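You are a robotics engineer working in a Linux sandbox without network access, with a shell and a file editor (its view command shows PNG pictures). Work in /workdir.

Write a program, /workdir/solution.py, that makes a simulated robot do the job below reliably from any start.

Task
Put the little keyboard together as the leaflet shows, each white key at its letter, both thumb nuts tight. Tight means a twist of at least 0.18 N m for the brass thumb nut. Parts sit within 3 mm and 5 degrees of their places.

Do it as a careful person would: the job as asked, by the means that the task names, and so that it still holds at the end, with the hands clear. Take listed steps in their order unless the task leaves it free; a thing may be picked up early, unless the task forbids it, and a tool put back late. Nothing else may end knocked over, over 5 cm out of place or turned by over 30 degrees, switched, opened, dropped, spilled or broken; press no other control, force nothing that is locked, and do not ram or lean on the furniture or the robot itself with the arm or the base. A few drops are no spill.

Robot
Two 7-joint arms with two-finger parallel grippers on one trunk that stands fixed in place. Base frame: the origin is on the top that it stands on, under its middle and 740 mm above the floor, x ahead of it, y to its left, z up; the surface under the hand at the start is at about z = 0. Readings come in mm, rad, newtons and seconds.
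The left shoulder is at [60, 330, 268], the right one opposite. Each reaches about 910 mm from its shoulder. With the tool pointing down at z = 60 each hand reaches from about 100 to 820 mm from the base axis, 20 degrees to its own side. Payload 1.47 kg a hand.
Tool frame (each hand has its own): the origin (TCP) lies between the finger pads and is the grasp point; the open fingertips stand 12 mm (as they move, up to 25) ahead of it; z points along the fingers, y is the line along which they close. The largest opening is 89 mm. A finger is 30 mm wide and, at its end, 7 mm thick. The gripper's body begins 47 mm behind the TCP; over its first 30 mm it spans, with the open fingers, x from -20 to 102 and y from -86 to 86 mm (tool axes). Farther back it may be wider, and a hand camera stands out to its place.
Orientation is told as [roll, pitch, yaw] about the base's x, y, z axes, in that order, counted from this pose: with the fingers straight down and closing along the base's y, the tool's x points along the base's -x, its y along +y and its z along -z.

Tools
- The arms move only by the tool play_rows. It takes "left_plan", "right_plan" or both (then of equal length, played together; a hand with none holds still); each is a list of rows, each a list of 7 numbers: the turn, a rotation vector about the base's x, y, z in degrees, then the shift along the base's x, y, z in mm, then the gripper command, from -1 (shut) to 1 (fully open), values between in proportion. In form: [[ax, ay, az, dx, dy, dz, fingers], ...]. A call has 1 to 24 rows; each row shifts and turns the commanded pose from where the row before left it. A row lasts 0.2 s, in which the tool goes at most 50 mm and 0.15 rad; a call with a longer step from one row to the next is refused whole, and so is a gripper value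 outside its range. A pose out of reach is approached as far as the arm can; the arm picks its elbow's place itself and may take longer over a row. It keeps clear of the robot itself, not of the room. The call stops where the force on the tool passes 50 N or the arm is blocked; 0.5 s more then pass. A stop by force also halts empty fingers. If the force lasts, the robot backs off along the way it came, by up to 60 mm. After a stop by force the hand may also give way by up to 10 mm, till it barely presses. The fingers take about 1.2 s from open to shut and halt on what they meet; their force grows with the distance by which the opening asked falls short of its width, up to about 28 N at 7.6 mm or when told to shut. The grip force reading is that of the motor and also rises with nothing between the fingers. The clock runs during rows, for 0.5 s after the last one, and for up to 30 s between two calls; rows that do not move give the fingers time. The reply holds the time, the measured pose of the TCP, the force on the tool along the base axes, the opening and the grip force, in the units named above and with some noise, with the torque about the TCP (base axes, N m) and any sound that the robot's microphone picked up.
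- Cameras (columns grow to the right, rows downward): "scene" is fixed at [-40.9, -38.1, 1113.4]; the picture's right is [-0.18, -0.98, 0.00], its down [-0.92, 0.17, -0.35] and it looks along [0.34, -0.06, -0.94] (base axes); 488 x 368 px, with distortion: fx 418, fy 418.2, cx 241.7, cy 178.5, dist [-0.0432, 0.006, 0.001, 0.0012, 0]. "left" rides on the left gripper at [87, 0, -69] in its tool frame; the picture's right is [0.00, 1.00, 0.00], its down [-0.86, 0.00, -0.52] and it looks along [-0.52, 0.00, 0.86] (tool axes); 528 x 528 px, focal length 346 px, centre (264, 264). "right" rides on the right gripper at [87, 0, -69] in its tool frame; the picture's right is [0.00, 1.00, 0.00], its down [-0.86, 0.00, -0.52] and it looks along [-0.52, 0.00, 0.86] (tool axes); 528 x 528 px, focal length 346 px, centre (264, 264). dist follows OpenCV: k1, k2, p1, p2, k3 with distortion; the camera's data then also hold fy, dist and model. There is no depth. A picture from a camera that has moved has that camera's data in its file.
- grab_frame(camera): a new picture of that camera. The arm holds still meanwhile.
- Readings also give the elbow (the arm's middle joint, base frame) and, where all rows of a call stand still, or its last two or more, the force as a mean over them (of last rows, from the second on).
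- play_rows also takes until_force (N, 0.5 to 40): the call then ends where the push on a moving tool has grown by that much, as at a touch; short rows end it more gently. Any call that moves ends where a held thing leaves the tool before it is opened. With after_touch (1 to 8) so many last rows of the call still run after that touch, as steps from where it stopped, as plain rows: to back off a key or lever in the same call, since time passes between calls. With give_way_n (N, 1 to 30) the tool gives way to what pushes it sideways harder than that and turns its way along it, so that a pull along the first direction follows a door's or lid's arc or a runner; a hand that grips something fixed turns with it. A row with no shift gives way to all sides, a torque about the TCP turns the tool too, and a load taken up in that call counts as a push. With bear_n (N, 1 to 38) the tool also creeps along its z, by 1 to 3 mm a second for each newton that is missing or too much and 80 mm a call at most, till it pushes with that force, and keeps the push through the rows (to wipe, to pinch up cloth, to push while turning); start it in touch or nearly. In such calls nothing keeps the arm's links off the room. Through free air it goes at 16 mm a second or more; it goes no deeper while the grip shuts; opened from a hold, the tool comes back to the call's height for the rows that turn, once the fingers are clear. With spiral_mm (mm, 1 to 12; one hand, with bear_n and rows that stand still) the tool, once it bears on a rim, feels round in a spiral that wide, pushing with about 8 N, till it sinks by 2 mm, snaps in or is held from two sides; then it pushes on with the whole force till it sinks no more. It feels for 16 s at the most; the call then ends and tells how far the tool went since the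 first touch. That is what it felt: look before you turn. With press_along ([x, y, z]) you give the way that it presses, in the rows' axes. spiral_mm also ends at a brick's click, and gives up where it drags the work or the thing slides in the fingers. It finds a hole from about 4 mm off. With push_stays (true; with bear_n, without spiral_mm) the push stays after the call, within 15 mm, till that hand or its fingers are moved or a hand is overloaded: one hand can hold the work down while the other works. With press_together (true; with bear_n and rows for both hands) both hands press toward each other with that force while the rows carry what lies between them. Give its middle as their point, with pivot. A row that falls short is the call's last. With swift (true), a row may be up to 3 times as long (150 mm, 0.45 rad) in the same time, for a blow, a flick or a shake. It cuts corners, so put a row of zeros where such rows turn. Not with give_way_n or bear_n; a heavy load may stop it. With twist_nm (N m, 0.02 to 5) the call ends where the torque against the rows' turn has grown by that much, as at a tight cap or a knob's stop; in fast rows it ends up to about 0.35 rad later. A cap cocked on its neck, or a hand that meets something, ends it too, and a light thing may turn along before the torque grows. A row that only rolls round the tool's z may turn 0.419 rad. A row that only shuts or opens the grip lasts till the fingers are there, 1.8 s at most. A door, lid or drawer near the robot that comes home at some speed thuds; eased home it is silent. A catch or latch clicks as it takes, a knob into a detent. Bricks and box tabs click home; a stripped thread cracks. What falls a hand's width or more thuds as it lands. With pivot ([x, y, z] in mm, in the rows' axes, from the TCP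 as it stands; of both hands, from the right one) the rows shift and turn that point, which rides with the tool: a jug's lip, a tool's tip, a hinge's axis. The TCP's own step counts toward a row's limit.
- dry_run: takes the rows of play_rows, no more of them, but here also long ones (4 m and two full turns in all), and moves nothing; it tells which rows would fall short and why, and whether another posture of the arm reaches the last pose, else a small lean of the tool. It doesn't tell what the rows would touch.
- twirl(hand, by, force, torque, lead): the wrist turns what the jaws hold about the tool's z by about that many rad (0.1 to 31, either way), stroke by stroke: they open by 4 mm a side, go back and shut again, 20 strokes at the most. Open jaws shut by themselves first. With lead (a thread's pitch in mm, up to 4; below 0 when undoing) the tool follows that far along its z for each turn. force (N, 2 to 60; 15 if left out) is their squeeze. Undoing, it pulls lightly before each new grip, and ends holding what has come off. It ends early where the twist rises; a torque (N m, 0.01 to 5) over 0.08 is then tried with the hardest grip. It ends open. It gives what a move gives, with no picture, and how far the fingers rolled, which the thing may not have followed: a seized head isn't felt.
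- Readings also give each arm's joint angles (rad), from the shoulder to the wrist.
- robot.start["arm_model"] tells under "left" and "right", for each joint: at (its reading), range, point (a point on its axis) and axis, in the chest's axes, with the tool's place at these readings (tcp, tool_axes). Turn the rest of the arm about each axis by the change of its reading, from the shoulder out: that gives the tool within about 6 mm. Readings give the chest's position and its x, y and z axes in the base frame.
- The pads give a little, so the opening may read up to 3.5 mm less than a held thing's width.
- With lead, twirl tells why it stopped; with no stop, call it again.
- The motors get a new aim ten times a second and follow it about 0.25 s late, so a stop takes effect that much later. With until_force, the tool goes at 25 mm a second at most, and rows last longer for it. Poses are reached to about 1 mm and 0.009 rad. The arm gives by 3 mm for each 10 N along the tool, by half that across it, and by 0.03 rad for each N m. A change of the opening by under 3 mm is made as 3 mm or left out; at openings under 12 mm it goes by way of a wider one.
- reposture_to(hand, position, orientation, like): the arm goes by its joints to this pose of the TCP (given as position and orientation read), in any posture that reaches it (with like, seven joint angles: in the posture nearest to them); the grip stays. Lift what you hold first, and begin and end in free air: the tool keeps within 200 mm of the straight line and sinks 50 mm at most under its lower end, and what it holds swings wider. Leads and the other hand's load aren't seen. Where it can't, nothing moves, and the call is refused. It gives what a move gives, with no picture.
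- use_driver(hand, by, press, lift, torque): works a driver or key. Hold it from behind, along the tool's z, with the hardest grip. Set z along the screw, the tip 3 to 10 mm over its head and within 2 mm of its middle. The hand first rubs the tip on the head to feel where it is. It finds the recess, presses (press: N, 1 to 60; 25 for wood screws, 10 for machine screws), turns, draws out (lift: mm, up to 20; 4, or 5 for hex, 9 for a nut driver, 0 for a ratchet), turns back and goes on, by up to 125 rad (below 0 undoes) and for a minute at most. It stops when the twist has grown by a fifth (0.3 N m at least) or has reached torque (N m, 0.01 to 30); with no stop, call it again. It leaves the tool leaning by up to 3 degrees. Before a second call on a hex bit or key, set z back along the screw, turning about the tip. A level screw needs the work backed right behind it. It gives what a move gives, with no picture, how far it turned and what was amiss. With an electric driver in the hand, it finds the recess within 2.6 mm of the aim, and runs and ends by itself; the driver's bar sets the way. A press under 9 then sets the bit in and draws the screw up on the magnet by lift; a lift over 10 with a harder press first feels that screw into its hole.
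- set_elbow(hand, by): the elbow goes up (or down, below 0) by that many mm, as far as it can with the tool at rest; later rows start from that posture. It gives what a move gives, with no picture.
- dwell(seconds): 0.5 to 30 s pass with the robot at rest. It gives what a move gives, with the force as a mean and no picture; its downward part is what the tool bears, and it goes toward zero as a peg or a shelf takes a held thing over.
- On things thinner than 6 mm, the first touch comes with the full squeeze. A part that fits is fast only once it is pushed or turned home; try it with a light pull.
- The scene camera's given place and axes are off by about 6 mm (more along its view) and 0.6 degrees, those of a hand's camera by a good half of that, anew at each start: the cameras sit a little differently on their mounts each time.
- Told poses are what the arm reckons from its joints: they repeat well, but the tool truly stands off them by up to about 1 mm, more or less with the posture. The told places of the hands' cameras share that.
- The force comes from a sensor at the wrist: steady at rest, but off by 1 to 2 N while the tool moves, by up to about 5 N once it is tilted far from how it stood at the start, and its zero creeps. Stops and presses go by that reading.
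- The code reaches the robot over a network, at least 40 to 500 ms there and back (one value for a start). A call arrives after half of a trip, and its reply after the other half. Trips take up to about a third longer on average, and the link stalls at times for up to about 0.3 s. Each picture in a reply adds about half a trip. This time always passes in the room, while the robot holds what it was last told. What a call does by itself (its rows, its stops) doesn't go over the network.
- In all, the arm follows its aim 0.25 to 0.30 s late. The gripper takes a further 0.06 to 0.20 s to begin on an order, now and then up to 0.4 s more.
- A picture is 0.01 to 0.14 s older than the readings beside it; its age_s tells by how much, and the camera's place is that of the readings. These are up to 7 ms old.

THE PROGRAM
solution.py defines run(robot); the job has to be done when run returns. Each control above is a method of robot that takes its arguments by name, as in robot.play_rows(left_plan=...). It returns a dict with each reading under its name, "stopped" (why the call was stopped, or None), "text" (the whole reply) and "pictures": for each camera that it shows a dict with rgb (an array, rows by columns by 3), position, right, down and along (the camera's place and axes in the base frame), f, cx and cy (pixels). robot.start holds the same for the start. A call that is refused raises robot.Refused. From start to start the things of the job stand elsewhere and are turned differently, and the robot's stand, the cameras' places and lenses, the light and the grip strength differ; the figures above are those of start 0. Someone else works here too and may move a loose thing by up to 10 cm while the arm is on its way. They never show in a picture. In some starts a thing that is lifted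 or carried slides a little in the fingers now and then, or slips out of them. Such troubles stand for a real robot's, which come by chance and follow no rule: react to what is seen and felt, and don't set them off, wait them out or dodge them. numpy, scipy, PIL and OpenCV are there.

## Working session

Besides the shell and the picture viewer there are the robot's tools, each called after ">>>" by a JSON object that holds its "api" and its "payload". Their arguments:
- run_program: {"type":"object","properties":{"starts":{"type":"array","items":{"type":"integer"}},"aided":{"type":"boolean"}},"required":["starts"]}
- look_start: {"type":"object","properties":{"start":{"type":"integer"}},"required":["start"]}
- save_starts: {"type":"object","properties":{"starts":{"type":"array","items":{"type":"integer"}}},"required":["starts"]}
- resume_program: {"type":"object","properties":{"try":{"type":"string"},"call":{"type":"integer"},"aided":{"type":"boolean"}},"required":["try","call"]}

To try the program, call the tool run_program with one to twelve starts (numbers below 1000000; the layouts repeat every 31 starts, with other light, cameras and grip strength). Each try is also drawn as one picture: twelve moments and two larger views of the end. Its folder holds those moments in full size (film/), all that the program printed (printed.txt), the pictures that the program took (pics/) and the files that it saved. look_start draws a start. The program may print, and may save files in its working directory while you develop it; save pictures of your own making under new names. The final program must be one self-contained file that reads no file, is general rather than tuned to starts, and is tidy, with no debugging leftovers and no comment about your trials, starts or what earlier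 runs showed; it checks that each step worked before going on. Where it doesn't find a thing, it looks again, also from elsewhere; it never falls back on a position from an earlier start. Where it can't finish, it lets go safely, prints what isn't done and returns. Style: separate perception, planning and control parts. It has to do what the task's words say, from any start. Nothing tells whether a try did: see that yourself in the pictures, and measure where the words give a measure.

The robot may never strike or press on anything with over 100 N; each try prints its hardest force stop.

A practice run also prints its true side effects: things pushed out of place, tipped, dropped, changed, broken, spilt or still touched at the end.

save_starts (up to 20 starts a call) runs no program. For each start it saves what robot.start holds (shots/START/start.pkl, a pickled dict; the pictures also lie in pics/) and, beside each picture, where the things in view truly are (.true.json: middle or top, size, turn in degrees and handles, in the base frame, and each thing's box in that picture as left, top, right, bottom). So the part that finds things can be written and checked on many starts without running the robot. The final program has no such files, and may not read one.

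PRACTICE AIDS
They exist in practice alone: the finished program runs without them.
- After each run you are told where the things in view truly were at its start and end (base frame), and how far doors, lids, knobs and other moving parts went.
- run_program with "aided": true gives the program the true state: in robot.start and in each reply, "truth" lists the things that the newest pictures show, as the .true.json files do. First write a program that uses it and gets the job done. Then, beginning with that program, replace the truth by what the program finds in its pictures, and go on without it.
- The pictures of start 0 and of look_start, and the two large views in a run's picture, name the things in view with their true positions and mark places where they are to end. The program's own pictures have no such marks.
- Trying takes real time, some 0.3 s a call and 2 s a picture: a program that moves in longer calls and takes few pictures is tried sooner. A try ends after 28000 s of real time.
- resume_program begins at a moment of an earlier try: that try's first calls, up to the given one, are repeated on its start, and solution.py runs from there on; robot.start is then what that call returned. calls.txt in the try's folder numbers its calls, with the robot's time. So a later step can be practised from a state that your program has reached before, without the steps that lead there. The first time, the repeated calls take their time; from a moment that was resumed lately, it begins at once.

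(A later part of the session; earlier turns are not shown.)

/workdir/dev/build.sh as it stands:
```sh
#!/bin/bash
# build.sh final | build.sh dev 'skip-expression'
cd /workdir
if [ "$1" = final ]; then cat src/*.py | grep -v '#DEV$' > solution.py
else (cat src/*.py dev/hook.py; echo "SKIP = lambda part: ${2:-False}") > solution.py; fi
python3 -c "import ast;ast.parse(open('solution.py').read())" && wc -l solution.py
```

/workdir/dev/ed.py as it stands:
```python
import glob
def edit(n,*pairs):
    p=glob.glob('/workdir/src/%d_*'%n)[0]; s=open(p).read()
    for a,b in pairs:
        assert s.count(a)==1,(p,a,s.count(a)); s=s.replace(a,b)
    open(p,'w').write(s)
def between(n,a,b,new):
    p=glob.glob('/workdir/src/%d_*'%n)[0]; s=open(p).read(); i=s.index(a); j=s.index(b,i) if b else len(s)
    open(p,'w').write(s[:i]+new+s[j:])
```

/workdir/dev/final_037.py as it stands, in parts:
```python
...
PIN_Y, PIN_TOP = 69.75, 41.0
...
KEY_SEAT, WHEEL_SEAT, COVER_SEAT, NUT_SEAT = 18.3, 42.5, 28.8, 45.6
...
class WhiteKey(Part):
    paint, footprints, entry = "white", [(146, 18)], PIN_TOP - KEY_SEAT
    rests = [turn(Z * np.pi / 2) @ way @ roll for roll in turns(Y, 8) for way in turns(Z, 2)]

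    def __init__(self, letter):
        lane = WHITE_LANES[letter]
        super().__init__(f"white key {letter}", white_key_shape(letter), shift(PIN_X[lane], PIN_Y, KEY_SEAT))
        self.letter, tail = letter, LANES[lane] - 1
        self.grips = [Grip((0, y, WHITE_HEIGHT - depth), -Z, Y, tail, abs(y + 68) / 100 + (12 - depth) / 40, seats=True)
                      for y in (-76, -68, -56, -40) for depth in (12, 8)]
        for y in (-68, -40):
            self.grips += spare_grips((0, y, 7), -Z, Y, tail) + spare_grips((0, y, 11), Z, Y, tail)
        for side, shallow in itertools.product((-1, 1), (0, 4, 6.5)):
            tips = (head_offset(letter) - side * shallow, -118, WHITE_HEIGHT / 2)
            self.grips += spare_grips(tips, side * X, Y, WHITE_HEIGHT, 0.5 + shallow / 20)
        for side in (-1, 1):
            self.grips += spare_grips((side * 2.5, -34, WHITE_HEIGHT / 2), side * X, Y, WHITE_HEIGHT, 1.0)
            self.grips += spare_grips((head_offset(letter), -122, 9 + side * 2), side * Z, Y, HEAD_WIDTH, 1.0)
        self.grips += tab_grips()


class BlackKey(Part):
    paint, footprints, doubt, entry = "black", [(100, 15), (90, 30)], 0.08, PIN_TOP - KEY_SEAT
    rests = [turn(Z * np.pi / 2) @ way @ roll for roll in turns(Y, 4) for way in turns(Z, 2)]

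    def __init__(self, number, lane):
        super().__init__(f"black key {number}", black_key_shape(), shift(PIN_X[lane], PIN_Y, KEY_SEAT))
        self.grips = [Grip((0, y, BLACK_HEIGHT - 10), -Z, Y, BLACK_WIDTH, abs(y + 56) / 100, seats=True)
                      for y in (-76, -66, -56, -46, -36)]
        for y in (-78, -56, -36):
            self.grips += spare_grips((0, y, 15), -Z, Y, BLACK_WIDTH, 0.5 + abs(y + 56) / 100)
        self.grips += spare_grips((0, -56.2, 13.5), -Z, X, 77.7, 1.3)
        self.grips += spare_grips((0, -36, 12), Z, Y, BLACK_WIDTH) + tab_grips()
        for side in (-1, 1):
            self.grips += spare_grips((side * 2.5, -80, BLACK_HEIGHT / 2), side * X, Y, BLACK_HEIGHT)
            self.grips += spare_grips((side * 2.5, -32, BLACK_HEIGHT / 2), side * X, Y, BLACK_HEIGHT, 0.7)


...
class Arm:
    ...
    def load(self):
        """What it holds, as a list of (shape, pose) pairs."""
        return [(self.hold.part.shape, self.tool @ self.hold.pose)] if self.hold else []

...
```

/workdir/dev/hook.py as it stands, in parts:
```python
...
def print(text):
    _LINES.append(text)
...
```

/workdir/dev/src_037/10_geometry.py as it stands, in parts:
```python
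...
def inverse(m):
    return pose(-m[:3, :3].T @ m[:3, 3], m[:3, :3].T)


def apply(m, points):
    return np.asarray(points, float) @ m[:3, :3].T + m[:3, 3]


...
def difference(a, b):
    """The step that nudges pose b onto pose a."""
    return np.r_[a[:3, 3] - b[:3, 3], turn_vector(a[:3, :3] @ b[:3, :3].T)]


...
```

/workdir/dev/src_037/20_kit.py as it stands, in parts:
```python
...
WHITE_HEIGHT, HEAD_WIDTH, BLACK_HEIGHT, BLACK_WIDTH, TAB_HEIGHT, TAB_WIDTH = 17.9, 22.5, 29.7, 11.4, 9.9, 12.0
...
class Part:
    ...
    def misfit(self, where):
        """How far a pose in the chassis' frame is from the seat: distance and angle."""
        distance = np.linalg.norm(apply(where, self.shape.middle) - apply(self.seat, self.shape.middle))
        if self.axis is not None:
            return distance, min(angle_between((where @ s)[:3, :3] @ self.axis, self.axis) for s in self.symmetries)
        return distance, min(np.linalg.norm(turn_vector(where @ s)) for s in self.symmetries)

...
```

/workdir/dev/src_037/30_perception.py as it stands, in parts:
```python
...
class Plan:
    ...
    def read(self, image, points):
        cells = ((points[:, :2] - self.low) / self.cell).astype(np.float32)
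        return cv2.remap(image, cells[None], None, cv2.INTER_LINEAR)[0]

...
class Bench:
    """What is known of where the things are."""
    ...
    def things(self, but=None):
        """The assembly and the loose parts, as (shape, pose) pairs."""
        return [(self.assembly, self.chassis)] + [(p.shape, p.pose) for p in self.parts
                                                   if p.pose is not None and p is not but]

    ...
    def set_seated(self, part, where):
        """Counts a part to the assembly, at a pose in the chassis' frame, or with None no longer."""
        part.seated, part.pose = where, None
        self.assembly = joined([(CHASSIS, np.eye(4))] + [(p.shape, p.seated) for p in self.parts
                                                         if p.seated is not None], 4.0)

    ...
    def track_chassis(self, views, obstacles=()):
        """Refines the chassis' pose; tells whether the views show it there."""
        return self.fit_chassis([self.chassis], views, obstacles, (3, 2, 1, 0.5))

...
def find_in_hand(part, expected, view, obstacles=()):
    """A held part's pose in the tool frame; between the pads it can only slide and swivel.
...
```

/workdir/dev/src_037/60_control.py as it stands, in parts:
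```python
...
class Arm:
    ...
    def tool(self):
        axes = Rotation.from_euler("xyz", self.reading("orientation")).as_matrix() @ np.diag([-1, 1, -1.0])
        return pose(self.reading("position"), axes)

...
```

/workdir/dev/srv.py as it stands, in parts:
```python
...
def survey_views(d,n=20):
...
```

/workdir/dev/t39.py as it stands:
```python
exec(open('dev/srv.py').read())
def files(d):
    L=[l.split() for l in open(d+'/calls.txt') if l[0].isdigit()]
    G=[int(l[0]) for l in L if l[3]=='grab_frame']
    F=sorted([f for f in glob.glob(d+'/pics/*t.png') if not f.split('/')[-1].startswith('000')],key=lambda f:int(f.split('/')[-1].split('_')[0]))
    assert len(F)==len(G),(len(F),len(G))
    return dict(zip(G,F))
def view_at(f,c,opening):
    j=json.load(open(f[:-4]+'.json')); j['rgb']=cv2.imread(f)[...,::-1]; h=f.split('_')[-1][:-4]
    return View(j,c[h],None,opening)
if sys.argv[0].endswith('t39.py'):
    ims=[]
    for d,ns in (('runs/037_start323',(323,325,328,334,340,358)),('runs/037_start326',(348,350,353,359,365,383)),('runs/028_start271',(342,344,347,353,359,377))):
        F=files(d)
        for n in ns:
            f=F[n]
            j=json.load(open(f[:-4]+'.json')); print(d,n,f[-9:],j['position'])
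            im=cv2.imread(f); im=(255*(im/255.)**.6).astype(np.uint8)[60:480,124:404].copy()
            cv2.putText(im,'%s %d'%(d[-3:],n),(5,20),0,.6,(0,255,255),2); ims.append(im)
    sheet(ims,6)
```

View /workdir/v/a.png

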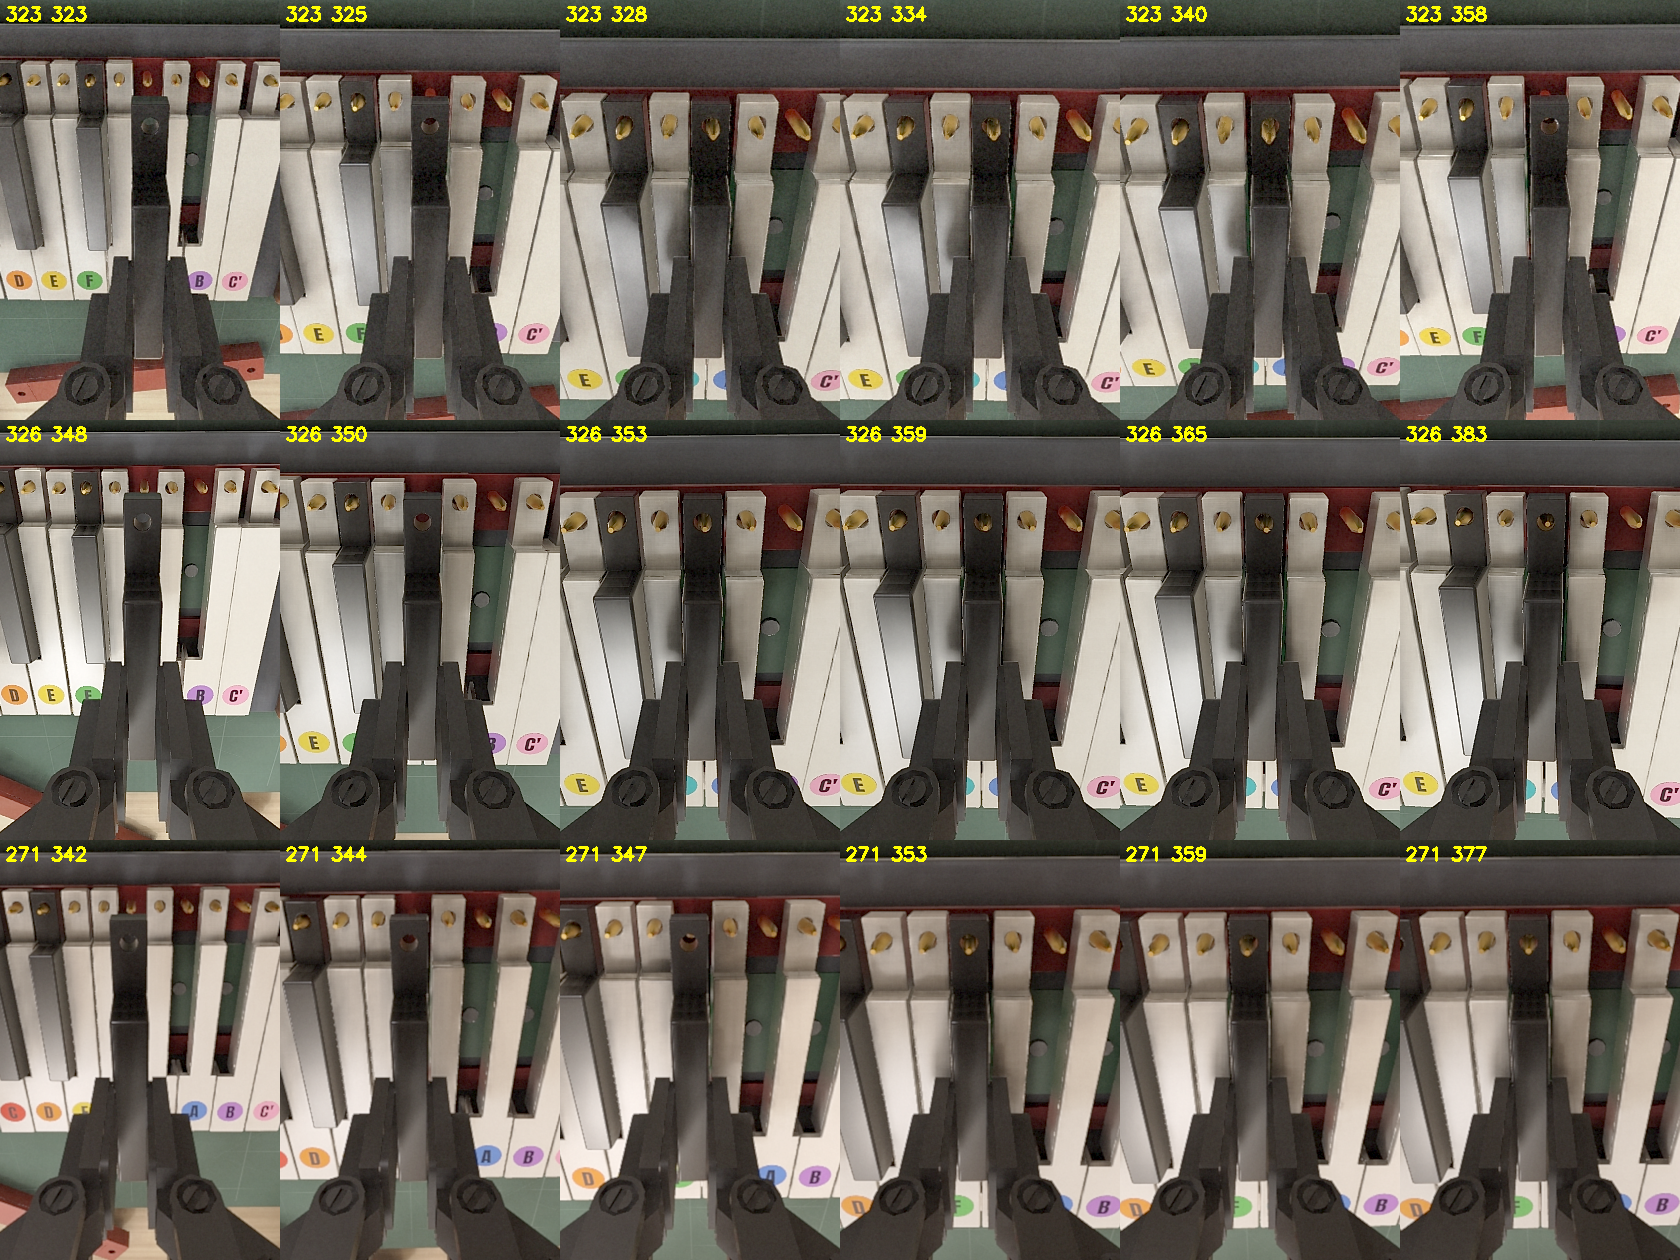

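```bash
cd /workdir && sed -n 1,148p src/20_kit.py; grep -n "def seating" -A32 src/50_planning.py; grep -n "class Hold" -A32 src/50_planning.py
```

```text
# =============================================================================
# The kit's shapes
# =============================================================================
# Chassis frame: origin under its middle, x from the low to the high notes,
# y towards the hinge pins, z up. A part's axes are parallel to these when it
# is seated; a key's origin lies under its hole.

BOARD_SIZE = (360.0, 900.0)
BOARD_TOP = 11.0
BENCH_ENDS, BENCH_BACK = 690.0, 410.0  # from the board's middle; beyond them stands other furniture

KEY_PITCH = 23.5
KEYS_FROM, KEYS_TO = -60.0, 128.0
LANES = [3 * KEY_PITCH / 5] * 5 + [4 * KEY_PITCH / 7] * 7 + [KEY_PITCH]
PIN_X = KEYS_FROM + np.cumsum(LANES) - np.array(LANES) / 2
PIN_Y, PIN_TOP = 69.75, 41.0
STUD_X, STUD_TOP = (-73.0, 141.0), 57.2
WHEEL_X, WHEEL_Y, BLOCK_TOP = (-131.0, -95.0), -40.3, 50.5
KEY_SEAT, WHEEL_SEAT, COVER_SEAT, NUT_SEAT = 18.3, 42.5, 28.8, 45.6

WHITE_LANES = {"C": 0, "D": 2, "E": 4, "F": 5, "G": 7, "A": 9, "B": 11, "C'": 12}
BLACK_LANES = (1, 3, 6, 8, 10)
WHITE_HEIGHT, HEAD_WIDTH, BLACK_HEIGHT, BLACK_WIDTH, TAB_HEIGHT, TAB_WIDTH = 17.9, 22.5, 29.7, 11.4, 9.9, 12.0
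STICKER_Y, STICKER_RADIUS = -124.2, 8.5
WHEEL_RADIUS, WHEEL_WIDTH = 24.6, 13.8
COVER_SIZE, COVER_HOLLOW = (236.0, 31.8, 17.0), ((-96.0, 96.0), (-12.6, 12.6))
NUT_RADIUS, NUT_HEIGHT, NUT_COLLAR, NUT_THREAD = 13.0, 15.7, 5.1, 6.1


def head_x(letter):
    """Where a white key's head and its letter lie along the chassis."""
    return KEYS_FROM + KEY_PITCH * (list(WHITE_LANES).index(letter) + 0.5)


def head_offset(letter):
    return head_x(letter) - PIN_X[WHITE_LANES[letter]]


def chassis_shape():
    keys, deck, rail = (KEYS_FROM, KEYS_TO), 15.0, 18.6
    solids = [box((-155, 155), (-91.5, 91.5), (0, deck), "rounded")]
    solids += [prism((s * 155, s * 167), [(-93, 0), (93, 0), (93, 37), (-55, 37), (-93, 23)], "rounded")
               for s in (-1, 1)]
    solids += [box(keys, ys, (deck, rail), "felt") for ys in ((55.6, 77.6), (-22.2, -8.2), (-70.2, -42.2))]
    solids.append(box(keys, (-2.1, 47.7), (deck, 16.4), "circuit"))
    for x in PIN_X:
        rings = [circle((x, PIN_Y, z), r, count=8) for z, r in ((rail, 2), (35, 2), (PIN_TOP, 0.6))]
        solids.append(Solid(np.vstack(rings), "brass"))
    for x in STUD_X:
        solids.append(cylinder((x, PIN_Y, (deck + COVER_SEAT) / 2), 7.5, COVER_SEAT - deck, 2, 8, "rounded"))
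        solids.append(cylinder((x, PIN_Y, (COVER_SEAT + STUD_TOP) / 2), 3.1, STUD_TOP - COVER_SEAT, 2, 12, "steel"))
    solids += [box((-152.7, -73.3), ys, (deck, BLOCK_TOP), "block") for ys in ((-74, -69), (-11.2, -6.5))]
    for xs in ((-152.7, -139.5), (-122.5, -103.5), (-86.5, -73.3)):
        solids.append(box(xs, (WHEEL_Y - 3.6, WHEEL_Y + 3.6), (deck, 39.8), "block"))
        for s, end in ((-1, -69), (1, -11.2)):
            notch = [(WHEEL_Y + s * y, z) for y, z in ((7.4, BLOCK_TOP), (3.6, 46.8), (3.6, deck))]
            solids.append(prism(xs, [(end, deck), (end, BLOCK_TOP), *notch], "block"))
    marks = [(rectangle(keys, (-90.9, -74.5), deck), Z)]
    marks += [(circle((x, 22.6, 18), 4, count=10), Z) for x in PIN_X]
    for x in map(head_x, WHITE_LANES):
        solids.append(Solid([(x + s * half, y, z) for s in (-1, 1) for y in (-58.2, -50.2)
                             for half, z in ((8.6, rail), (8.6, 24.5), (5.1, 31.5))], "post"))
        marks.append((rectangle((x - 9.9, x + 9.9), (-90.9, -74.5), deck), Z))
    return Shape(solids, marks, spacing=4.0)


def key_tab():
    hole = circle((0, 0, TAB_HEIGHT), 2.6, count=12)
    return box((-TAB_WIDTH / 2, TAB_WIDTH / 2), (-17.3, 6.8), (0, TAB_HEIGHT)), (hole, Z)


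def white_key_shape(letter):
    middle, tail = head_offset(letter), (LANES[WHITE_LANES[letter]] - 1) / 2
    head = (middle - HEAD_WIDTH / 2, middle + HEAD_WIDTH / 2)
    tab, hole = key_tab()
    solids = [tab, box((-tail, tail), (-96, -17.3), (0, WHITE_HEIGHT)),
              box(head, (-140.2, -96), (0, WHITE_HEIGHT)), box(head, (-142, -140.2), (15.6, WHITE_HEIGHT))]
    sticker = circle((middle, STICKER_Y, WHITE_HEIGHT), STICKER_RADIUS, count=20)
    hollow = rectangle((middle - 9.3, middle + 9.3), (-138, -98), 0)
    return Shape(solids, [hole, (sticker, Z), (hollow, -Z)])


def black_key_shape():
    tab, hole = key_tab()
    profile = [(-95, 0), (-95, 18), (-90.3, BLACK_HEIGHT), (-17.3, BLACK_HEIGHT), (-17.3, 0)]
    return Shape([tab, prism((-BLACK_WIDTH / 2, BLACK_WIDTH / 2), profile)], [hole], spacing=2.0)


def wheel_shape():
    return Shape([cylinder((0, 0, 0), WHEEL_RADIUS, WHEEL_WIDTH, 0, 32),
                  cylinder((0, 0, 0), 2.8, 30, 0, 10, "steel")])


def cover_shape():
    length, width, height = COVER_SIZE
    reach = (STUD_X[1] - STUD_X[0]) / 2
    marks = [(circle((s * reach, 0, z), 3.7, count=12), normal)
             for s in (-1, 1) for z, normal in ((height, Z), (0, -Z))]
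    marks.append((rectangle(*COVER_HOLLOW, 0), -Z))
    return Shape([box((-length / 2, length / 2), (-width / 2, width / 2), (0, height))], marks, spacing=3.5)


def upturned_hollow():
    """The long edges of the cover's hollow, where they show if its underside is taken for its top."""
    rim = rectangle(*COVER_HOLLOW, COVER_SIZE[2])
    return Shape([box(*COVER_HOLLOW, (0, COVER_SIZE[2]), "rounded")], [(rim[:2], Z), (rim[2:], Z)], spacing=5.0)


def nut_shape():
    rim = [circle((0, 0, z), NUT_RADIUS - knurl, count=32) for z, knurl in ((NUT_COLLAR, 0.2), (NUT_HEIGHT, 0.55))]
    solids = [Solid(np.vstack(rim)), cylinder((0, 0, NUT_COLLAR / 2), 7, NUT_COLLAR, 2, 12)]
    return Shape(solids, [(circle((0, 0, z), 3.1, count=12), n) for z, n in ((NUT_HEIGHT, Z), (0, -Z))])


def surroundings_shape():
    """The board with its rack, the bench with what borders it, and the leaflet, in the board's frame."""
    depth, width = np.array(BOARD_SIZE) / 2
    leaflet = [(depth + x, y, z) for x, z in ((24, 0), (160, 270), (200, 270), (200, 0)) for y in (-195, 240)]
    borders = [box((-900, 900), (s * BENCH_ENDS, s * 1200), (0, 200), "rounded") for s in (-1, 1)]
    borders.append(box((BENCH_BACK, 900), (-1200, 1200), (0, 900), "rounded"))
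    return Shape([box((-depth, depth), (-width, width), (0, BOARD_TOP)),
                  box((-60, -18), (-300, -195), (BOARD_TOP, BOARD_TOP + 4)),
                  box((-900, 900), (-1200, 1200), (-300, 0), "rounded"), Solid(leaflet), *borders], spacing=8.0)


CHASSIS, SURROUNDINGS = chassis_shape(), surroundings_shape()
SHOULDERS = np.array([(60.0, 330.0), (60.0, -330.0)])
STAND = Shape([cylinder((*place, 160), 66, 320) for place in SHOULDERS] + [cylinder((10, 0, 500), 50, 1000)],
              spacing=25.0)

# The hand, in its tool frame.
FULL_OPENING = 89.0
CAMERA_PLACE, CAMERA_SLANT = np.array([87.0, 0.0, -69.0]), 0.543


def fingertip(opening):
    """How far the fingertips stand ahead of the TCP; they swing on 55 mm links."""
    return np.sqrt(55 ** 2 - (35.5 - (FULL_OPENING - opening) / 2) ** 2) - 30


@functools.lru_cache(maxsize=None)
def finger_solids(opening):
    half, tip = opening / 2, fingertip(opening)
    outlines = [(15, [(half, tip), (half + 7, tip), (half + 7, tip - 40), (half, tip - 40)]),
                (15, [(half, tip - 8.5), (half + 10.3, tip - 8.5), (half + 11, tip - 17),
                      (half + 11, tip - 41), (half, tip - 41)]),
110:    def seating(self, arm, hold):
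111-        """The seat for a held part in the chassis' frame, and how far above it the fingers must let go."""
112-        if not hold.grip.seats:
113-            return None
114-        seats = [hold.part.seat @ symmetry for symmetry in hold.part.symmetries]
115-        options = [(seat, self.bench.chassis @ seat @ inverse(hold.pose)) for seat in seats]
116-        options = [(seat, tool) for seat, tool in options if lean(tool) < 0.22]
117-        for seat, tool in sorted(options, key=lambda o: lean(o[1]) + 0.02 * abs(arm.polar(o[1])[5])):
118-            if self.reaches(arm, tool, lifted(tool, hold)):
119-                for drop in range(13):
120-                    if self.room(hand_at(shift(z=drop) @ tool, hold.width, hold.release), hold.part) > 0.7:
121-                        return seat, drop
122-        return None
123-
124-    def grasp_opening(self, part, tool, width):
125-        """The widest opening with which the fingers fit around a part, and the room that they then have."""
126-        rooms = [(self.room(hand_at(tool, width, width + extra), part), width + extra) for extra in (18, 13, 8, 5)]
127-        room, opening = max(rooms, key=lambda r: min(r[0], (r[1] - width) / 2, 4))
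128-        return opening, room
129-
130-    def pick(self, part, where, busy=None, direct=False):
131-        """The best arm, hold and opening to take a part that lies at a pose, or None."""
132-        options = []
133-        for symmetry, grip in itertools.product(part.symmetries, part.grips):
134-            tool = where @ symmetry @ grip.tool
135-            if lean(tool) < 1.0 and (grip.seats or not direct):
136-                for arm in self.arms:
137-                    _, radius, _, _, _, spin = arm.polar(tool)
138-                    cost = (grip.cost + lean(tool) + 0.05 * (arm is not busy) + 0.03 * abs(spin)
139-                            + max(0, radius - 600) / 300 + (0 if grip.seats else 2 if grip.along[2] < 0 else 4)
140-                            + 0.3 * max(0, self.uses[arm, grip] - 1))
141-                    options.append((cost, arm, Hold(part, grip, symmetry), tool))
142-        best, least = None, np.inf
23:class Hold:
24-    """A part in a hand: the grip, and the part's pose in the tool frame."""
25-
26-    def __init__(self, part, grip, symmetry):
27-        self.part, self.grip, self.width = part, grip, grip.width
28-        self.pose = inverse(symmetry @ grip.tool)
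29-        self.release = self.width + 4.8
30-
31-    def take(self, local):
32-        """Notes where the part stood in the tool frame as the pads closed on it and centred it."""
33-        off = difference(local @ inverse(self.pose), np.eye(4))
34-        self.pose = nudged(np.eye(4), off * (1, 0, 1, 0, 1, 0)) @ self.pose
35-
36-
37-def lowest_point(tool, hold):
38-    low = apply(tool, hand_shape(10, 89).corners)[:, 2].min()
39-    return min(low, apply(tool @ hold.pose, hold.part.shape.corners)[:, 2].min()) if hold else low
40-
41-
42-def lifted(tool, hold=None):
43-    """The pose raised until hand and load are clear of all that lies on the bench."""
44-    return shift(z=max(0, CLEAR_HEIGHT - lowest_point(tool, hold))) @ tool
45-
46-
47-def overview_pose(x, y, height=420.0):
48-    """The tool's pose that has the camera look straight down from a place."""
49-    return shift(x, y, height) @ turn(-Y * CAMERA_SLANT) @ FINGERS_DOWN @ pose(-CAMERA_PLACE)
50-
51-
52-class Planner:
53-    """Chooses hands, grips, places and ways. An arm is given by its Kinematics."""
54-
55-    def __init__(self, bench, arms):
```

```bash
cd /workdir && cat > dev/t40.py <<'E'
exec(open('dev/t39.py').read())
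for d,name,ns in (('runs/037_start323','black key 4',range(323,360)),('runs/037_start326','black key 4',range(348,384)),('runs/028_start271','black key 3',range(342,378))):
    V,k,c,ch,E=survey_views(d,22); F=files(d); print(d,{h:(round(e[0],2),round(e[4],2)) for h,e in E.items()})
    b=Bench(); b.chassis=ch; P={p.name:p for p in b.parts}; part=P[name]
    for p in b.parts:
        if p is part: break
        b.set_seated(p,p.seat)
    hp=inverse(part.grips[2].tool)
    for n in ns:
        if n not in F: continue
        v=view_at(F[n],c,BLACK_WIDTH-1.5)
        hp=find_in_hand(part,hp,v,b.things()[:1]); b.track_chassis([v],[(part.shape,v.tool@hp)])
        loc=inverse(b.chassis)@v.tool@hp; dd=difference(loc,part.seat); m=part.misfit(loc)
        e=difference(inverse(hp),part.grips[2].tool)
        print(n,'hole',dd[:3].round(1),'rot',dd[3:].round(3),'front',(apply(loc,(0,-95,0))-apply(part.seat,(0,-95,0))).round(1),'misfit %.1f %.3f'%m,'hold',e[:3].round(1),e[3:].round(3))
E
python3 dev/t40.py
```

```text
runs/037_start323 {'right': (0.23, np.float64(-1.2)), 'left': (0.27, np.float64(-0.79))}
323 hole [-0.2  0.2 71.2] rot [-0.001  0.003  0.002] front [-0.1  0.2 71.2] misfit 71.2 0.004 hold [ 0.1 -0.8 -0. ] [ 0.001 -0.001 -0.   ]
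325 hole [-0.9 -0.7 29.2] rot [-0.003 -0.008  0.001] front [-0.8 -0.7 29.6] misfit 29.4 0.008 hold [ 0.2 -0.8 -0. ] [0.001 0.004 0.   ]
328 hole [-0.7 -0.2  3.1] rot [-0.004 -0.007  0.   ] front [-0.7 -0.2  3.5] misfit 3.4 0.008 hold [ 0.5 -0.8 -0. ] [0.001 0.009 0.001]
329 hole [-0.7 -0.2  3.1] rot [-0.004 -0.006 -0.   ] front [-0.7 -0.2  3.5] misfit 3.4 0.007 hold [ 0.5 -0.8 -0. ] [0.001 0.008 0.001]
331 hole [-0.4 -0.8 30.7] rot [-0.001  0.008  0.   ] front [-0.3 -0.9 30.8] misfit 30.7 0.008 hold [ 0.2 -0.9 -0. ] [0.002 0.001 0.001]
334 hole [-1.1  2.8  7.3] rot [0.072 0.008 0.001] front [-1.1  3.   0.5] misfit 4.6 0.072 hold [ 0.2 -0.4  0.2] [-0.071  0.001 -0.   ]
335 hole [-1.1  2.9  7.3] rot [0.072 0.008 0.002] front [-1.   3.1  0.5] misfit 4.6 0.072 hold [ 0.2 -0.4  0.2] [-0.071  0.001 -0.001]
337 hole [-0.3 -1.  30.6] rot [-0.002  0.003  0.003] front [-0.  -1.  30.7] misfit 30.7 0.004 hold [0.1 0.2 0.2] [-0.071 -0.005 -0.002]
340 hole [0.7 2.9 6.3] rot [ 0.009 -0.01  -0.008] front [-0.1  2.9  5.4] misfit 6.5 0.016 hold [ 0.4 -0.6  0.3] [-0.071  0.007 -0.   ]
341 hole [0.8 2.9 6.2] rot [ 0.009 -0.016 -0.009] front [-0.1  2.9  5.4] misfit 6.5 0.021 hold [ 0.6 -0.6  0.3] [-0.072  0.013  0.001]
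343 hole [-1.6 -3.  30. ] rot [0.001 0.001 0.008] front [-0.9 -3.  29.9] misfit 30.1 0.008 hold [0.6 0.3 0.2] [-0.072  0.015  0.002]
346 hole [-2.2 -3.  23.1] rot [-0.039  0.006 -0.001] front [-2.2 -3.  26.9] misfit 25.1 0.039 hold [0.5 0.5 2.6] [-0.03   0.011  0.002]
347 hole [-2.2 -3.1 23.3] rot [-0.039  0.006 -0.   ] front [-2.2 -3.1 26.9] misfit 25.2 0.039 hold [0.4 0.6 2.6] [-0.031  0.01   0.001]
349 hole [ 1.6 -1.6 25.8] rot [-0.04   0.021 -0.007] front [ 1.  -1.5 29.7] misfit 27.7 0.046 hold [0.  0.7 2.7] [-0.031 -0.004 -0.   ]
352 hole [-0.6  0.2  1.3] rot [-0.04   0.007  0.   ] front [-0.5  0.2  5.1] misfit 3.2 0.041 hold [0.4 0.6 2.7] [-0.031  0.007  0.001]
353 hole [-0.5  0.1  1.3] rot [-0.04   0.002  0.   ] front [-0.5  0.2  5.1] misfit 3.2 0.040 hold [0.6 0.6 2.7] [-0.032  0.012  0.001]
355 hole [ 0.6 -5.7 25.7] rot [-0.048  0.028 -0.005] front [ 0.2 -5.7 30.3] misfit 28.3 0.056 hold [-0.1  0.6  2.7] [-0.032 -0.014 -0.002]
358 hole [ 0.8 -1.  18.3] rot [-0.036  0.005 -0.005] front [ 0.3 -1.  21.7] misfit 19.9 0.037 hold [0.  0.5 2.7] [-0.032 -0.012 -0.001]
runs/037_start326 {'right': (0.25, np.float64(-0.71)), 'left': (0.27, np.float64(-0.84))}
348 hole [-0.7  1.4 70.6] rot [ 0.001  0.002 -0.006] front [-1.2  1.4 70.5] misfit 70.6 0.006 hold [ 0.  -1.6  0. ] [ 0.001 -0.    -0.   ]
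350 hole [-0.8  0.1 31.6] rot [-0.    -0.002 -0.001] front [-0.9  0.1 31.7] misfit 31.7 0.002 hold [ 0.2 -1.7  0. ] [0.002 0.005 0.   ]
353 hole [-0.4  0.3  7. ] rot [-0.003 -0.002 -0.01 ] front [-1.3  0.3  7.2] misfit 7.1 0.011 hold [ 0.2 -1.6  0. ] [0.003 0.005 0.   ]
354 hole [-0.3  0.2  6.9] rot [-0.004 -0.004 -0.01 ] front [-1.3  0.3  7.2] misfit 7.1 0.012 hold [ 0.2 -1.7  0. ] [0.004 0.006 0.   ]
356 hole [-0.6 -1.2 31.8] rot [ 0.002 -0.009  0.003] front [-0.4 -1.2 31.7] misfit 31.8 0.009 hold [ 0.3 -1.6  0. ] [0.006 0.012 0.001]
359 hole [-0.5  0.3  7.5] rot [ 0.004 -0.002  0.001] front [-0.4  0.4  7.2] misfit 7.4 0.005 hold [ 0.2 -1.7  0. ] [0.007 0.007 0.001]
360 hole [-0.5  0.3  7.5] rot [ 0.003 -0.003  0.001] front [-0.3  0.4  7.2] misfit 7.4 0.005 hold [ 0.2 -1.8  0. ] [0.008 0.008 0.001]
362 hole [-0.8  1.  32.1] rot [ 0.004 -0.001 -0.005] front [-1.2  1.  31.8] misfit 32.0 0.006 hold [ 0.3 -1.8  0. ] [0.009 0.015 0.002]
365 hole [-0.8  0.8  7.3] rot [ 0.     0.008 -0.004] front [-1.2  0.8  7.3] misfit 7.4 0.009 hold [ 0.2 -1.8  0. ] [0.01  0.008 0.002]
366 hole [-0.8  0.8  7.3] rot [-0.     0.011 -0.004] front [-1.2  0.9  7.3] misfit 7.4 0.011 hold [ 0.1 -1.9  0. ] [0.01  0.005 0.002]
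368 hole [-1.1 -1.  31.9] rot [ 0.001 -0.011  0.003] front [-0.8 -0.9 31.8] misfit 31.9 0.011 hold [ 0.2 -1.9  0. ] [0.012 0.019 0.004]
371 hole [-0.7  0.5 11.3] rot [ 0.044  0.004 -0.007] front [-1.3  0.7  7.2] misfit 9.5 0.045 hold [ 0.3 -1.9  0. ] [0.013 0.02  0.004]
372 hole [-0.7  0.6 11.3] rot [ 0.043  0.003 -0.007] front [-1.3  0.7  7.3] misfit 9.5 0.044 hold [ 0.4 -2.   0. ] [0.014 0.022 0.005]
374 hole [-1.3  1.6 34.9] rot [ 0.047 -0.015  0.003] front [-1.   1.8 30.5] misfit 32.9 0.049 hold [ 0.7 -1.9  0.1] [0.013 0.044 0.008]
377 hole [-0.6  1.9 24.8] rot [ 0.047 -0.017 -0.01 ] front [-1.5  2.1 20.4] misfit 22.8 0.051 hold [ 1.  -1.9  0.1] [0.014 0.05  0.009]
378 hole [-0.7  1.9 24.7] rot [ 0.046 -0.018 -0.01 ] front [-1.6  2.1 20.4] misfit 22.8 0.051 hold [ 1.  -1.9  0.1] [0.014 0.051 0.009]
380 hole [-1.1 -1.6 32.4] rot [ 0.047  0.002 -0.002] front [-1.3 -1.4 28. ] misfit 30.5 0.047 hold [ 1.  -1.2  3. ] [0.006 0.044 0.007]
383 hole [-0.6  0.3  8.9] rot [ 0.052  0.005 -0.003] front [-0.9  0.5  4.1] misfit 6.7 0.052 hold [ 0.6 -1.2  3. ] [0.006 0.033 0.005]
runs/028_start271 {'right': (0.31, np.float64(-0.47)), 'left': (0.31, np.float64(-0.5))}
342 hole [ 0.8  1.  70.4] rot [-0.003  0.008  0.001] front [ 0.9  1.  70.7] misfit 70.5 0.009 hold [-0.3 -1.2  0. ] [ 0.    -0.006  0.   ]
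344 hole [-0.6 -1.  32. ] rot [ 0.001 -0.004  0.003] front [-0.3 -1.  32. ] misfit 32.0 0.005 hold [-0.3 -1.4  0. ] [ 0.001 -0.002  0.001]
347 hole [-0.4 -0.6 19.8] rot [ 0.006 -0.003  0.002] front [-0.2 -0.6 19.3] misfit 19.6 0.007 hold [-0.3 -1.4  0. ] [ 0.001 -0.002  0.001]
348 hole [-0.5 -0.7 19.9] rot [ 0.006 -0.003  0.002] front [-0.2 -0.7 19.4] misfit 19.7 0.007 hold [-0.3 -1.4  0. ] [ 0.001 -0.003  0.001]
350 hole [ 0.6 -1.3 31.7] rot [-0.004  0.     0.001] front [ 0.7 -1.3 32.1] misfit 31.9 0.004 hold [-0.1 -1.3  0. ] [0.001 0.002 0.002]
353 hole [-0.2 -0.1  3.6] rot [0.004 0.019 0.004] front [ 0.1 -0.1  3.2] misfit 3.4 0.020 hold [-0.8 -1.4  0. ] [ 0.001 -0.016 -0.   ]
354 hole [-0.3 -0.2  3.5] rot [0.003 0.022 0.004] front [ 0.1 -0.2  3.2] misfit 3.4 0.022 hold [-0.9 -1.4  0. ] [ 0.001 -0.019 -0.001]
356 hole [ 0.7 -0.2 31.4] rot [-0.004 -0.007 -0.003] front [ 0.3 -0.2 31.7] misfit 31.5 0.008 hold [-0.5 -1.3  0. ] [ 0.001 -0.013 -0.001]
359 hole [0.5 0.2 3. ] rot [-0.001 -0.017  0.005] front [1.  0.2 3.1] misfit 3.1 0.018 hold [-0.  -1.4  0. ] [ 0.001 -0.001  0.   ]
360 hole [0.6 0.2 3. ] rot [-0.001 -0.017  0.004] front [1.  0.2 3.1] misfit 3.1 0.018 hold [ 0.  -1.4  0. ] [ 0.002 -0.001  0.001]
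362 hole [-0.3 -1.8 31.1] rot [-0.001  0.001  0.003] front [ 0.1 -1.8 31.2] misfit 31.2 0.004 hold [-0.2 -1.4  0. ] [ 0.002 -0.002  0.001]
365 hole [-0.1 -0.3  3.8] rot [0.008 0.014 0.005] front [ 0.4 -0.4  3. ] misfit 3.4 0.017 hold [-0.8 -1.4  0. ] [ 0.002 -0.014  0.   ]
366 hole [-0.1 -0.4  3.8] rot [0.009 0.017 0.006] front [ 0.4 -0.4  3. ] misfit 3.5 0.020 hold [-0.8 -1.4  0. ] [ 0.002 -0.017 -0.001]
368 hole [ 0.2 -0.2 31.4] rot [-0.002 -0.015  0.005] front [ 0.6 -0.2 31.6] misfit 31.5 0.015 hold [-0.4 -1.4  0. ] [ 0.002 -0.008 -0.001]
371 hole [-0.2  1.4  3.6] rot [0.006 0.008 0.007] front [0.5 1.4 2.9] misfit 3.5 0.013 hold [-0.9 -1.6  0. ] [ 0.002 -0.02  -0.002]
372 hole [-0.4  1.6  3.6] rot [0.007 0.015 0.009] front [0.5 1.6 2.9] misfit 3.6 0.018 hold [-1.1 -1.8  0. ] [ 0.002 -0.026 -0.003]
374 hole [ 0.7 -3.  31.5] rot [ 0.003 -0.01   0.   ] front [ 0.7 -3.  31.3] misfit 31.6 0.010 hold [-0.7 -1.4  0. ] [ 0.002 -0.02  -0.004]
377 hole [ 0.  -0.4  3.1] rot [0.002 0.003 0.009] front [ 0.9 -0.4  2.9] misfit 3.1 0.009 hold [-1.1 -1.4  0. ] [ 0.002 -0.024 -0.003]
```

```bash
cd /workdir; cat > solution.py <<'E'
def run(robot):
    s = robot.start
    print({k: s.get(k) for k in ("right_position", "right_contact_force", "right_torque", "right_opening")})
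    g = 2 * 16.2 / 89 - 1
    r = robot.play_rows(right_plan=[[0] * 6 + [g]] * 2)
    print(r["right_contact_force"], r["right_opening"])
    robot.play_rows(right_plan=[[0, 0, 0, 0, 0, 7.5, g]] * 2)
    robot.play_rows(right_plan=[[0, 0, 0, 0, 0, 20, g]] * 3)
    robot.grab_frame(camera="right")
E
```

```text
(no output)
```

>>> {"api": "resume_program", "payload": {"try": "037_start326", "call": 352}}

```text
start 326: the program ran to its end; ended at 536 s after 4 calls; force stops 0; side effects: none; picture: runs/038_start326/film.png
truly, at the start (base frame, mm): keyboard chassis middle [445.0, 100.0, 40.0], turned -90.0 degrees; low c white key middle [501.0, 439.0, 20.0], turned -88.0 degrees; d white key middle [321.0, 383.0, 20.0], turned -92.0 degrees; e white key middle [501.0, 327.0, 20.0], turned -89.0 degrees; f white key middle [375.0, 540.0, 20.0], turned 20.0 degrees; g white key middle [321.0, 327.0, 20.0], turned -88.0 degrees; a white key middle [501.0, 383.0, 20.0], turned -92.0 degrees; b white key middle [321.0, 439.0, 20.0], turned -89.0 degrees; high c white key middle [507.0, 536.0, 20.0], turned 45.0 degrees; black key middle [504.0, -109.0, 26.0], turned 80.0 degrees; black key middle [493.0, -160.0, 26.0], turned -91.0 degrees; black key middle [493.0, -205.0, 26.0], turned -89.0 degrees; black key middle [571.0, -256.0, 26.0], turned 105.0 degrees; black key middle [560.0, -349.0, 26.0], turned -158.0 degrees; pitch wheel middle [190.0, -60.0, 25.0], turned 107.0 degrees; hinge cover middle [197.0, 125.0, 17.0], turned 46.0 degrees
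truly, at the end (base frame, mm): keyboard chassis middle [445.0, 100.0, 40.0], turned -90.0 degrees; low c white key middle [447.0, 148.0, 38.0], turned -90.0 degrees; d white key middle [448.0, 125.0, 38.0], turned -90.0 degrees; e white key middle [448.0, 101.0, 38.0], turned -90.0 degrees; f white key middle [447.0, 78.0, 38.0], turned -90.0 degrees; g white key middle [447.0, 55.0, 38.0], turned -90.0 degrees; a white key middle [447.0, 31.0, 38.0], turned -90.0 degrees; b white key middle [447.0, 7.0, 38.0], turned -90.0 degrees; high c white key middle [447.0, -16.0, 38.0], turned -90.0 degrees; black key middle [470.0, 43.0, 44.0], turned -91.0 degrees; black key middle [471.0, 70.0, 44.0], turned -90.0 degrees; black key middle [471.0, 111.0, 44.0], turned -90.0 degrees; black key middle [472.0, 139.0, 44.0], turned -90.0 degrees; pitch wheel middle [190.0, -60.0, 25.0], turned 107.0 degrees; hinge cover middle [196.0, 125.0, 17.0], turned 47.0 degrees; brass thumb nut middle [281.0, -102.0, 19.0], turned 68.0 degrees
{'right_position': [458.1, 43.5, 81.3], 'right_contact_force': [2.0, -0.2, 0.9], 'right_torque': [0.06, 0.04, 0.04], 'right_opening': 10.7}
[0.0, -0.4, 0.0] 16.4
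```

```bash
cd /workdir && cp dev/final_037.py solution.py; cat > dev/t41.py <<'E'
exec(open('dev/t39.py').read())
# camera height at each failed descent, relative to the last (accepted) descent of that series
for r in sys.argv[1:]:
  for d in sorted(glob.glob('runs/%s_*'%r)):
    L=[l.split() for l in open(d+'/calls.txt') if l[0].isdigit()]
    if len(L)<100: continue
    F=files(d); idx=[int(L[i][0]) for i in range(1,len(L)) if L[i][3]==L[i-1][3]=='grab_frame']
    z=lambda n: json.load(open(F[n][:-4]+'.json'))['position'][2]
    out=[]
    for n in idx:
        last=n
        while last+6 in idx: last+=6
        if last+5 in F: out.append('%d:%.0f'%(n,z(n)-z(last+5)))
    if out: print(d[5:],' '.join(out),end=' | ')
E
python3 dev/t41.py 022 028 029 036 037
```

```text
022_start252 104:16 134:8 188:18 | 022_start261 250:-2 256:2 262:2 | 022_start266 491:-53 | 022_start268 468:-53 | 022_start270 427:-1 433:6 | 022_start272 372:18 378:17 | 022_start275 321:18 | 022_start277 200:17 230:8 | 028_start249 321:19 | 028_start253 240:18 | 028_start254 126:18 | 028_start260 448:15 | 028_start269 255:7 | 028_start271 348:17 354:0 360:-0 366:1 372:1 | 029_start250 128:7 | 029_start264 152:17 230:7 | 029_start276 200:18 | 029_start283 104:16 | 029_start292 201:14 554:-1 | 029_start309 161:8 167:8 291:10 | 036_start2034 176:16 | 036_start2043 128:7 206:18 | 036_start2053 210:17 | 036_start2081 200:17 | 036_start2100 56:2 62:2 68:1 288:7 547:-52 | 036_start2113 170:17 176:18 475:31 | 037_start313 80:17 | 037_start315 463:31 | 037_start323 201:16 329:-14 335:-13 341:-16 347:5 353:-17 | 037_start326 128:7 230:6 354:-6 360:-5 366:-6 372:-0 378:13 518:-52 | 037_start331 387:20 | 037_start335 104:18 110:22 116:18 | 037_start337 321:22 427:-52 | 
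```

```bash
cd /workdir && python3 - <<'E'
exec(open('dev/ed.py').read())
edit(20,('    paint, footprints, entry = "white", [(146, 18)], PIN_TOP - KEY_SEAT\n','    paint, footprints, entry, leeway = "white", [(146, 18)], PIN_TOP - KEY_SEAT, 5.0\n'),
('    paint, footprints, doubt, entry = "black", [(100, 15), (90, 30)], 0.08, PIN_TOP - KEY_SEAT\n','    paint, footprints, doubt, entry, leeway = "black", [(100, 15), (90, 30)], 0.08, PIN_TOP - KEY_SEAT, 8.0\n'))
E
dev/build.sh final && awk 'length>120' solution.py | wc -l; diff solution.py dev/final_037.py; cp solution.py dev/final_039.py
```

```text
2208 solution.py
0
458c458
<     paint, footprints, entry, leeway = "white", [(146, 18)], PIN_TOP - KEY_SEAT, 5.0
---
>     paint, footprints, entry = "white", [(146, 18)], PIN_TOP - KEY_SEAT
479c479
<     paint, footprints, doubt, entry, leeway = "black", [(100, 15), (90, 30)], 0.08, PIN_TOP - KEY_SEAT, 8.0
---
>     paint, footprints, doubt, entry = "black", [(100, 15), (90, 30)], 0.08, PIN_TOP - KEY_SEAT
```

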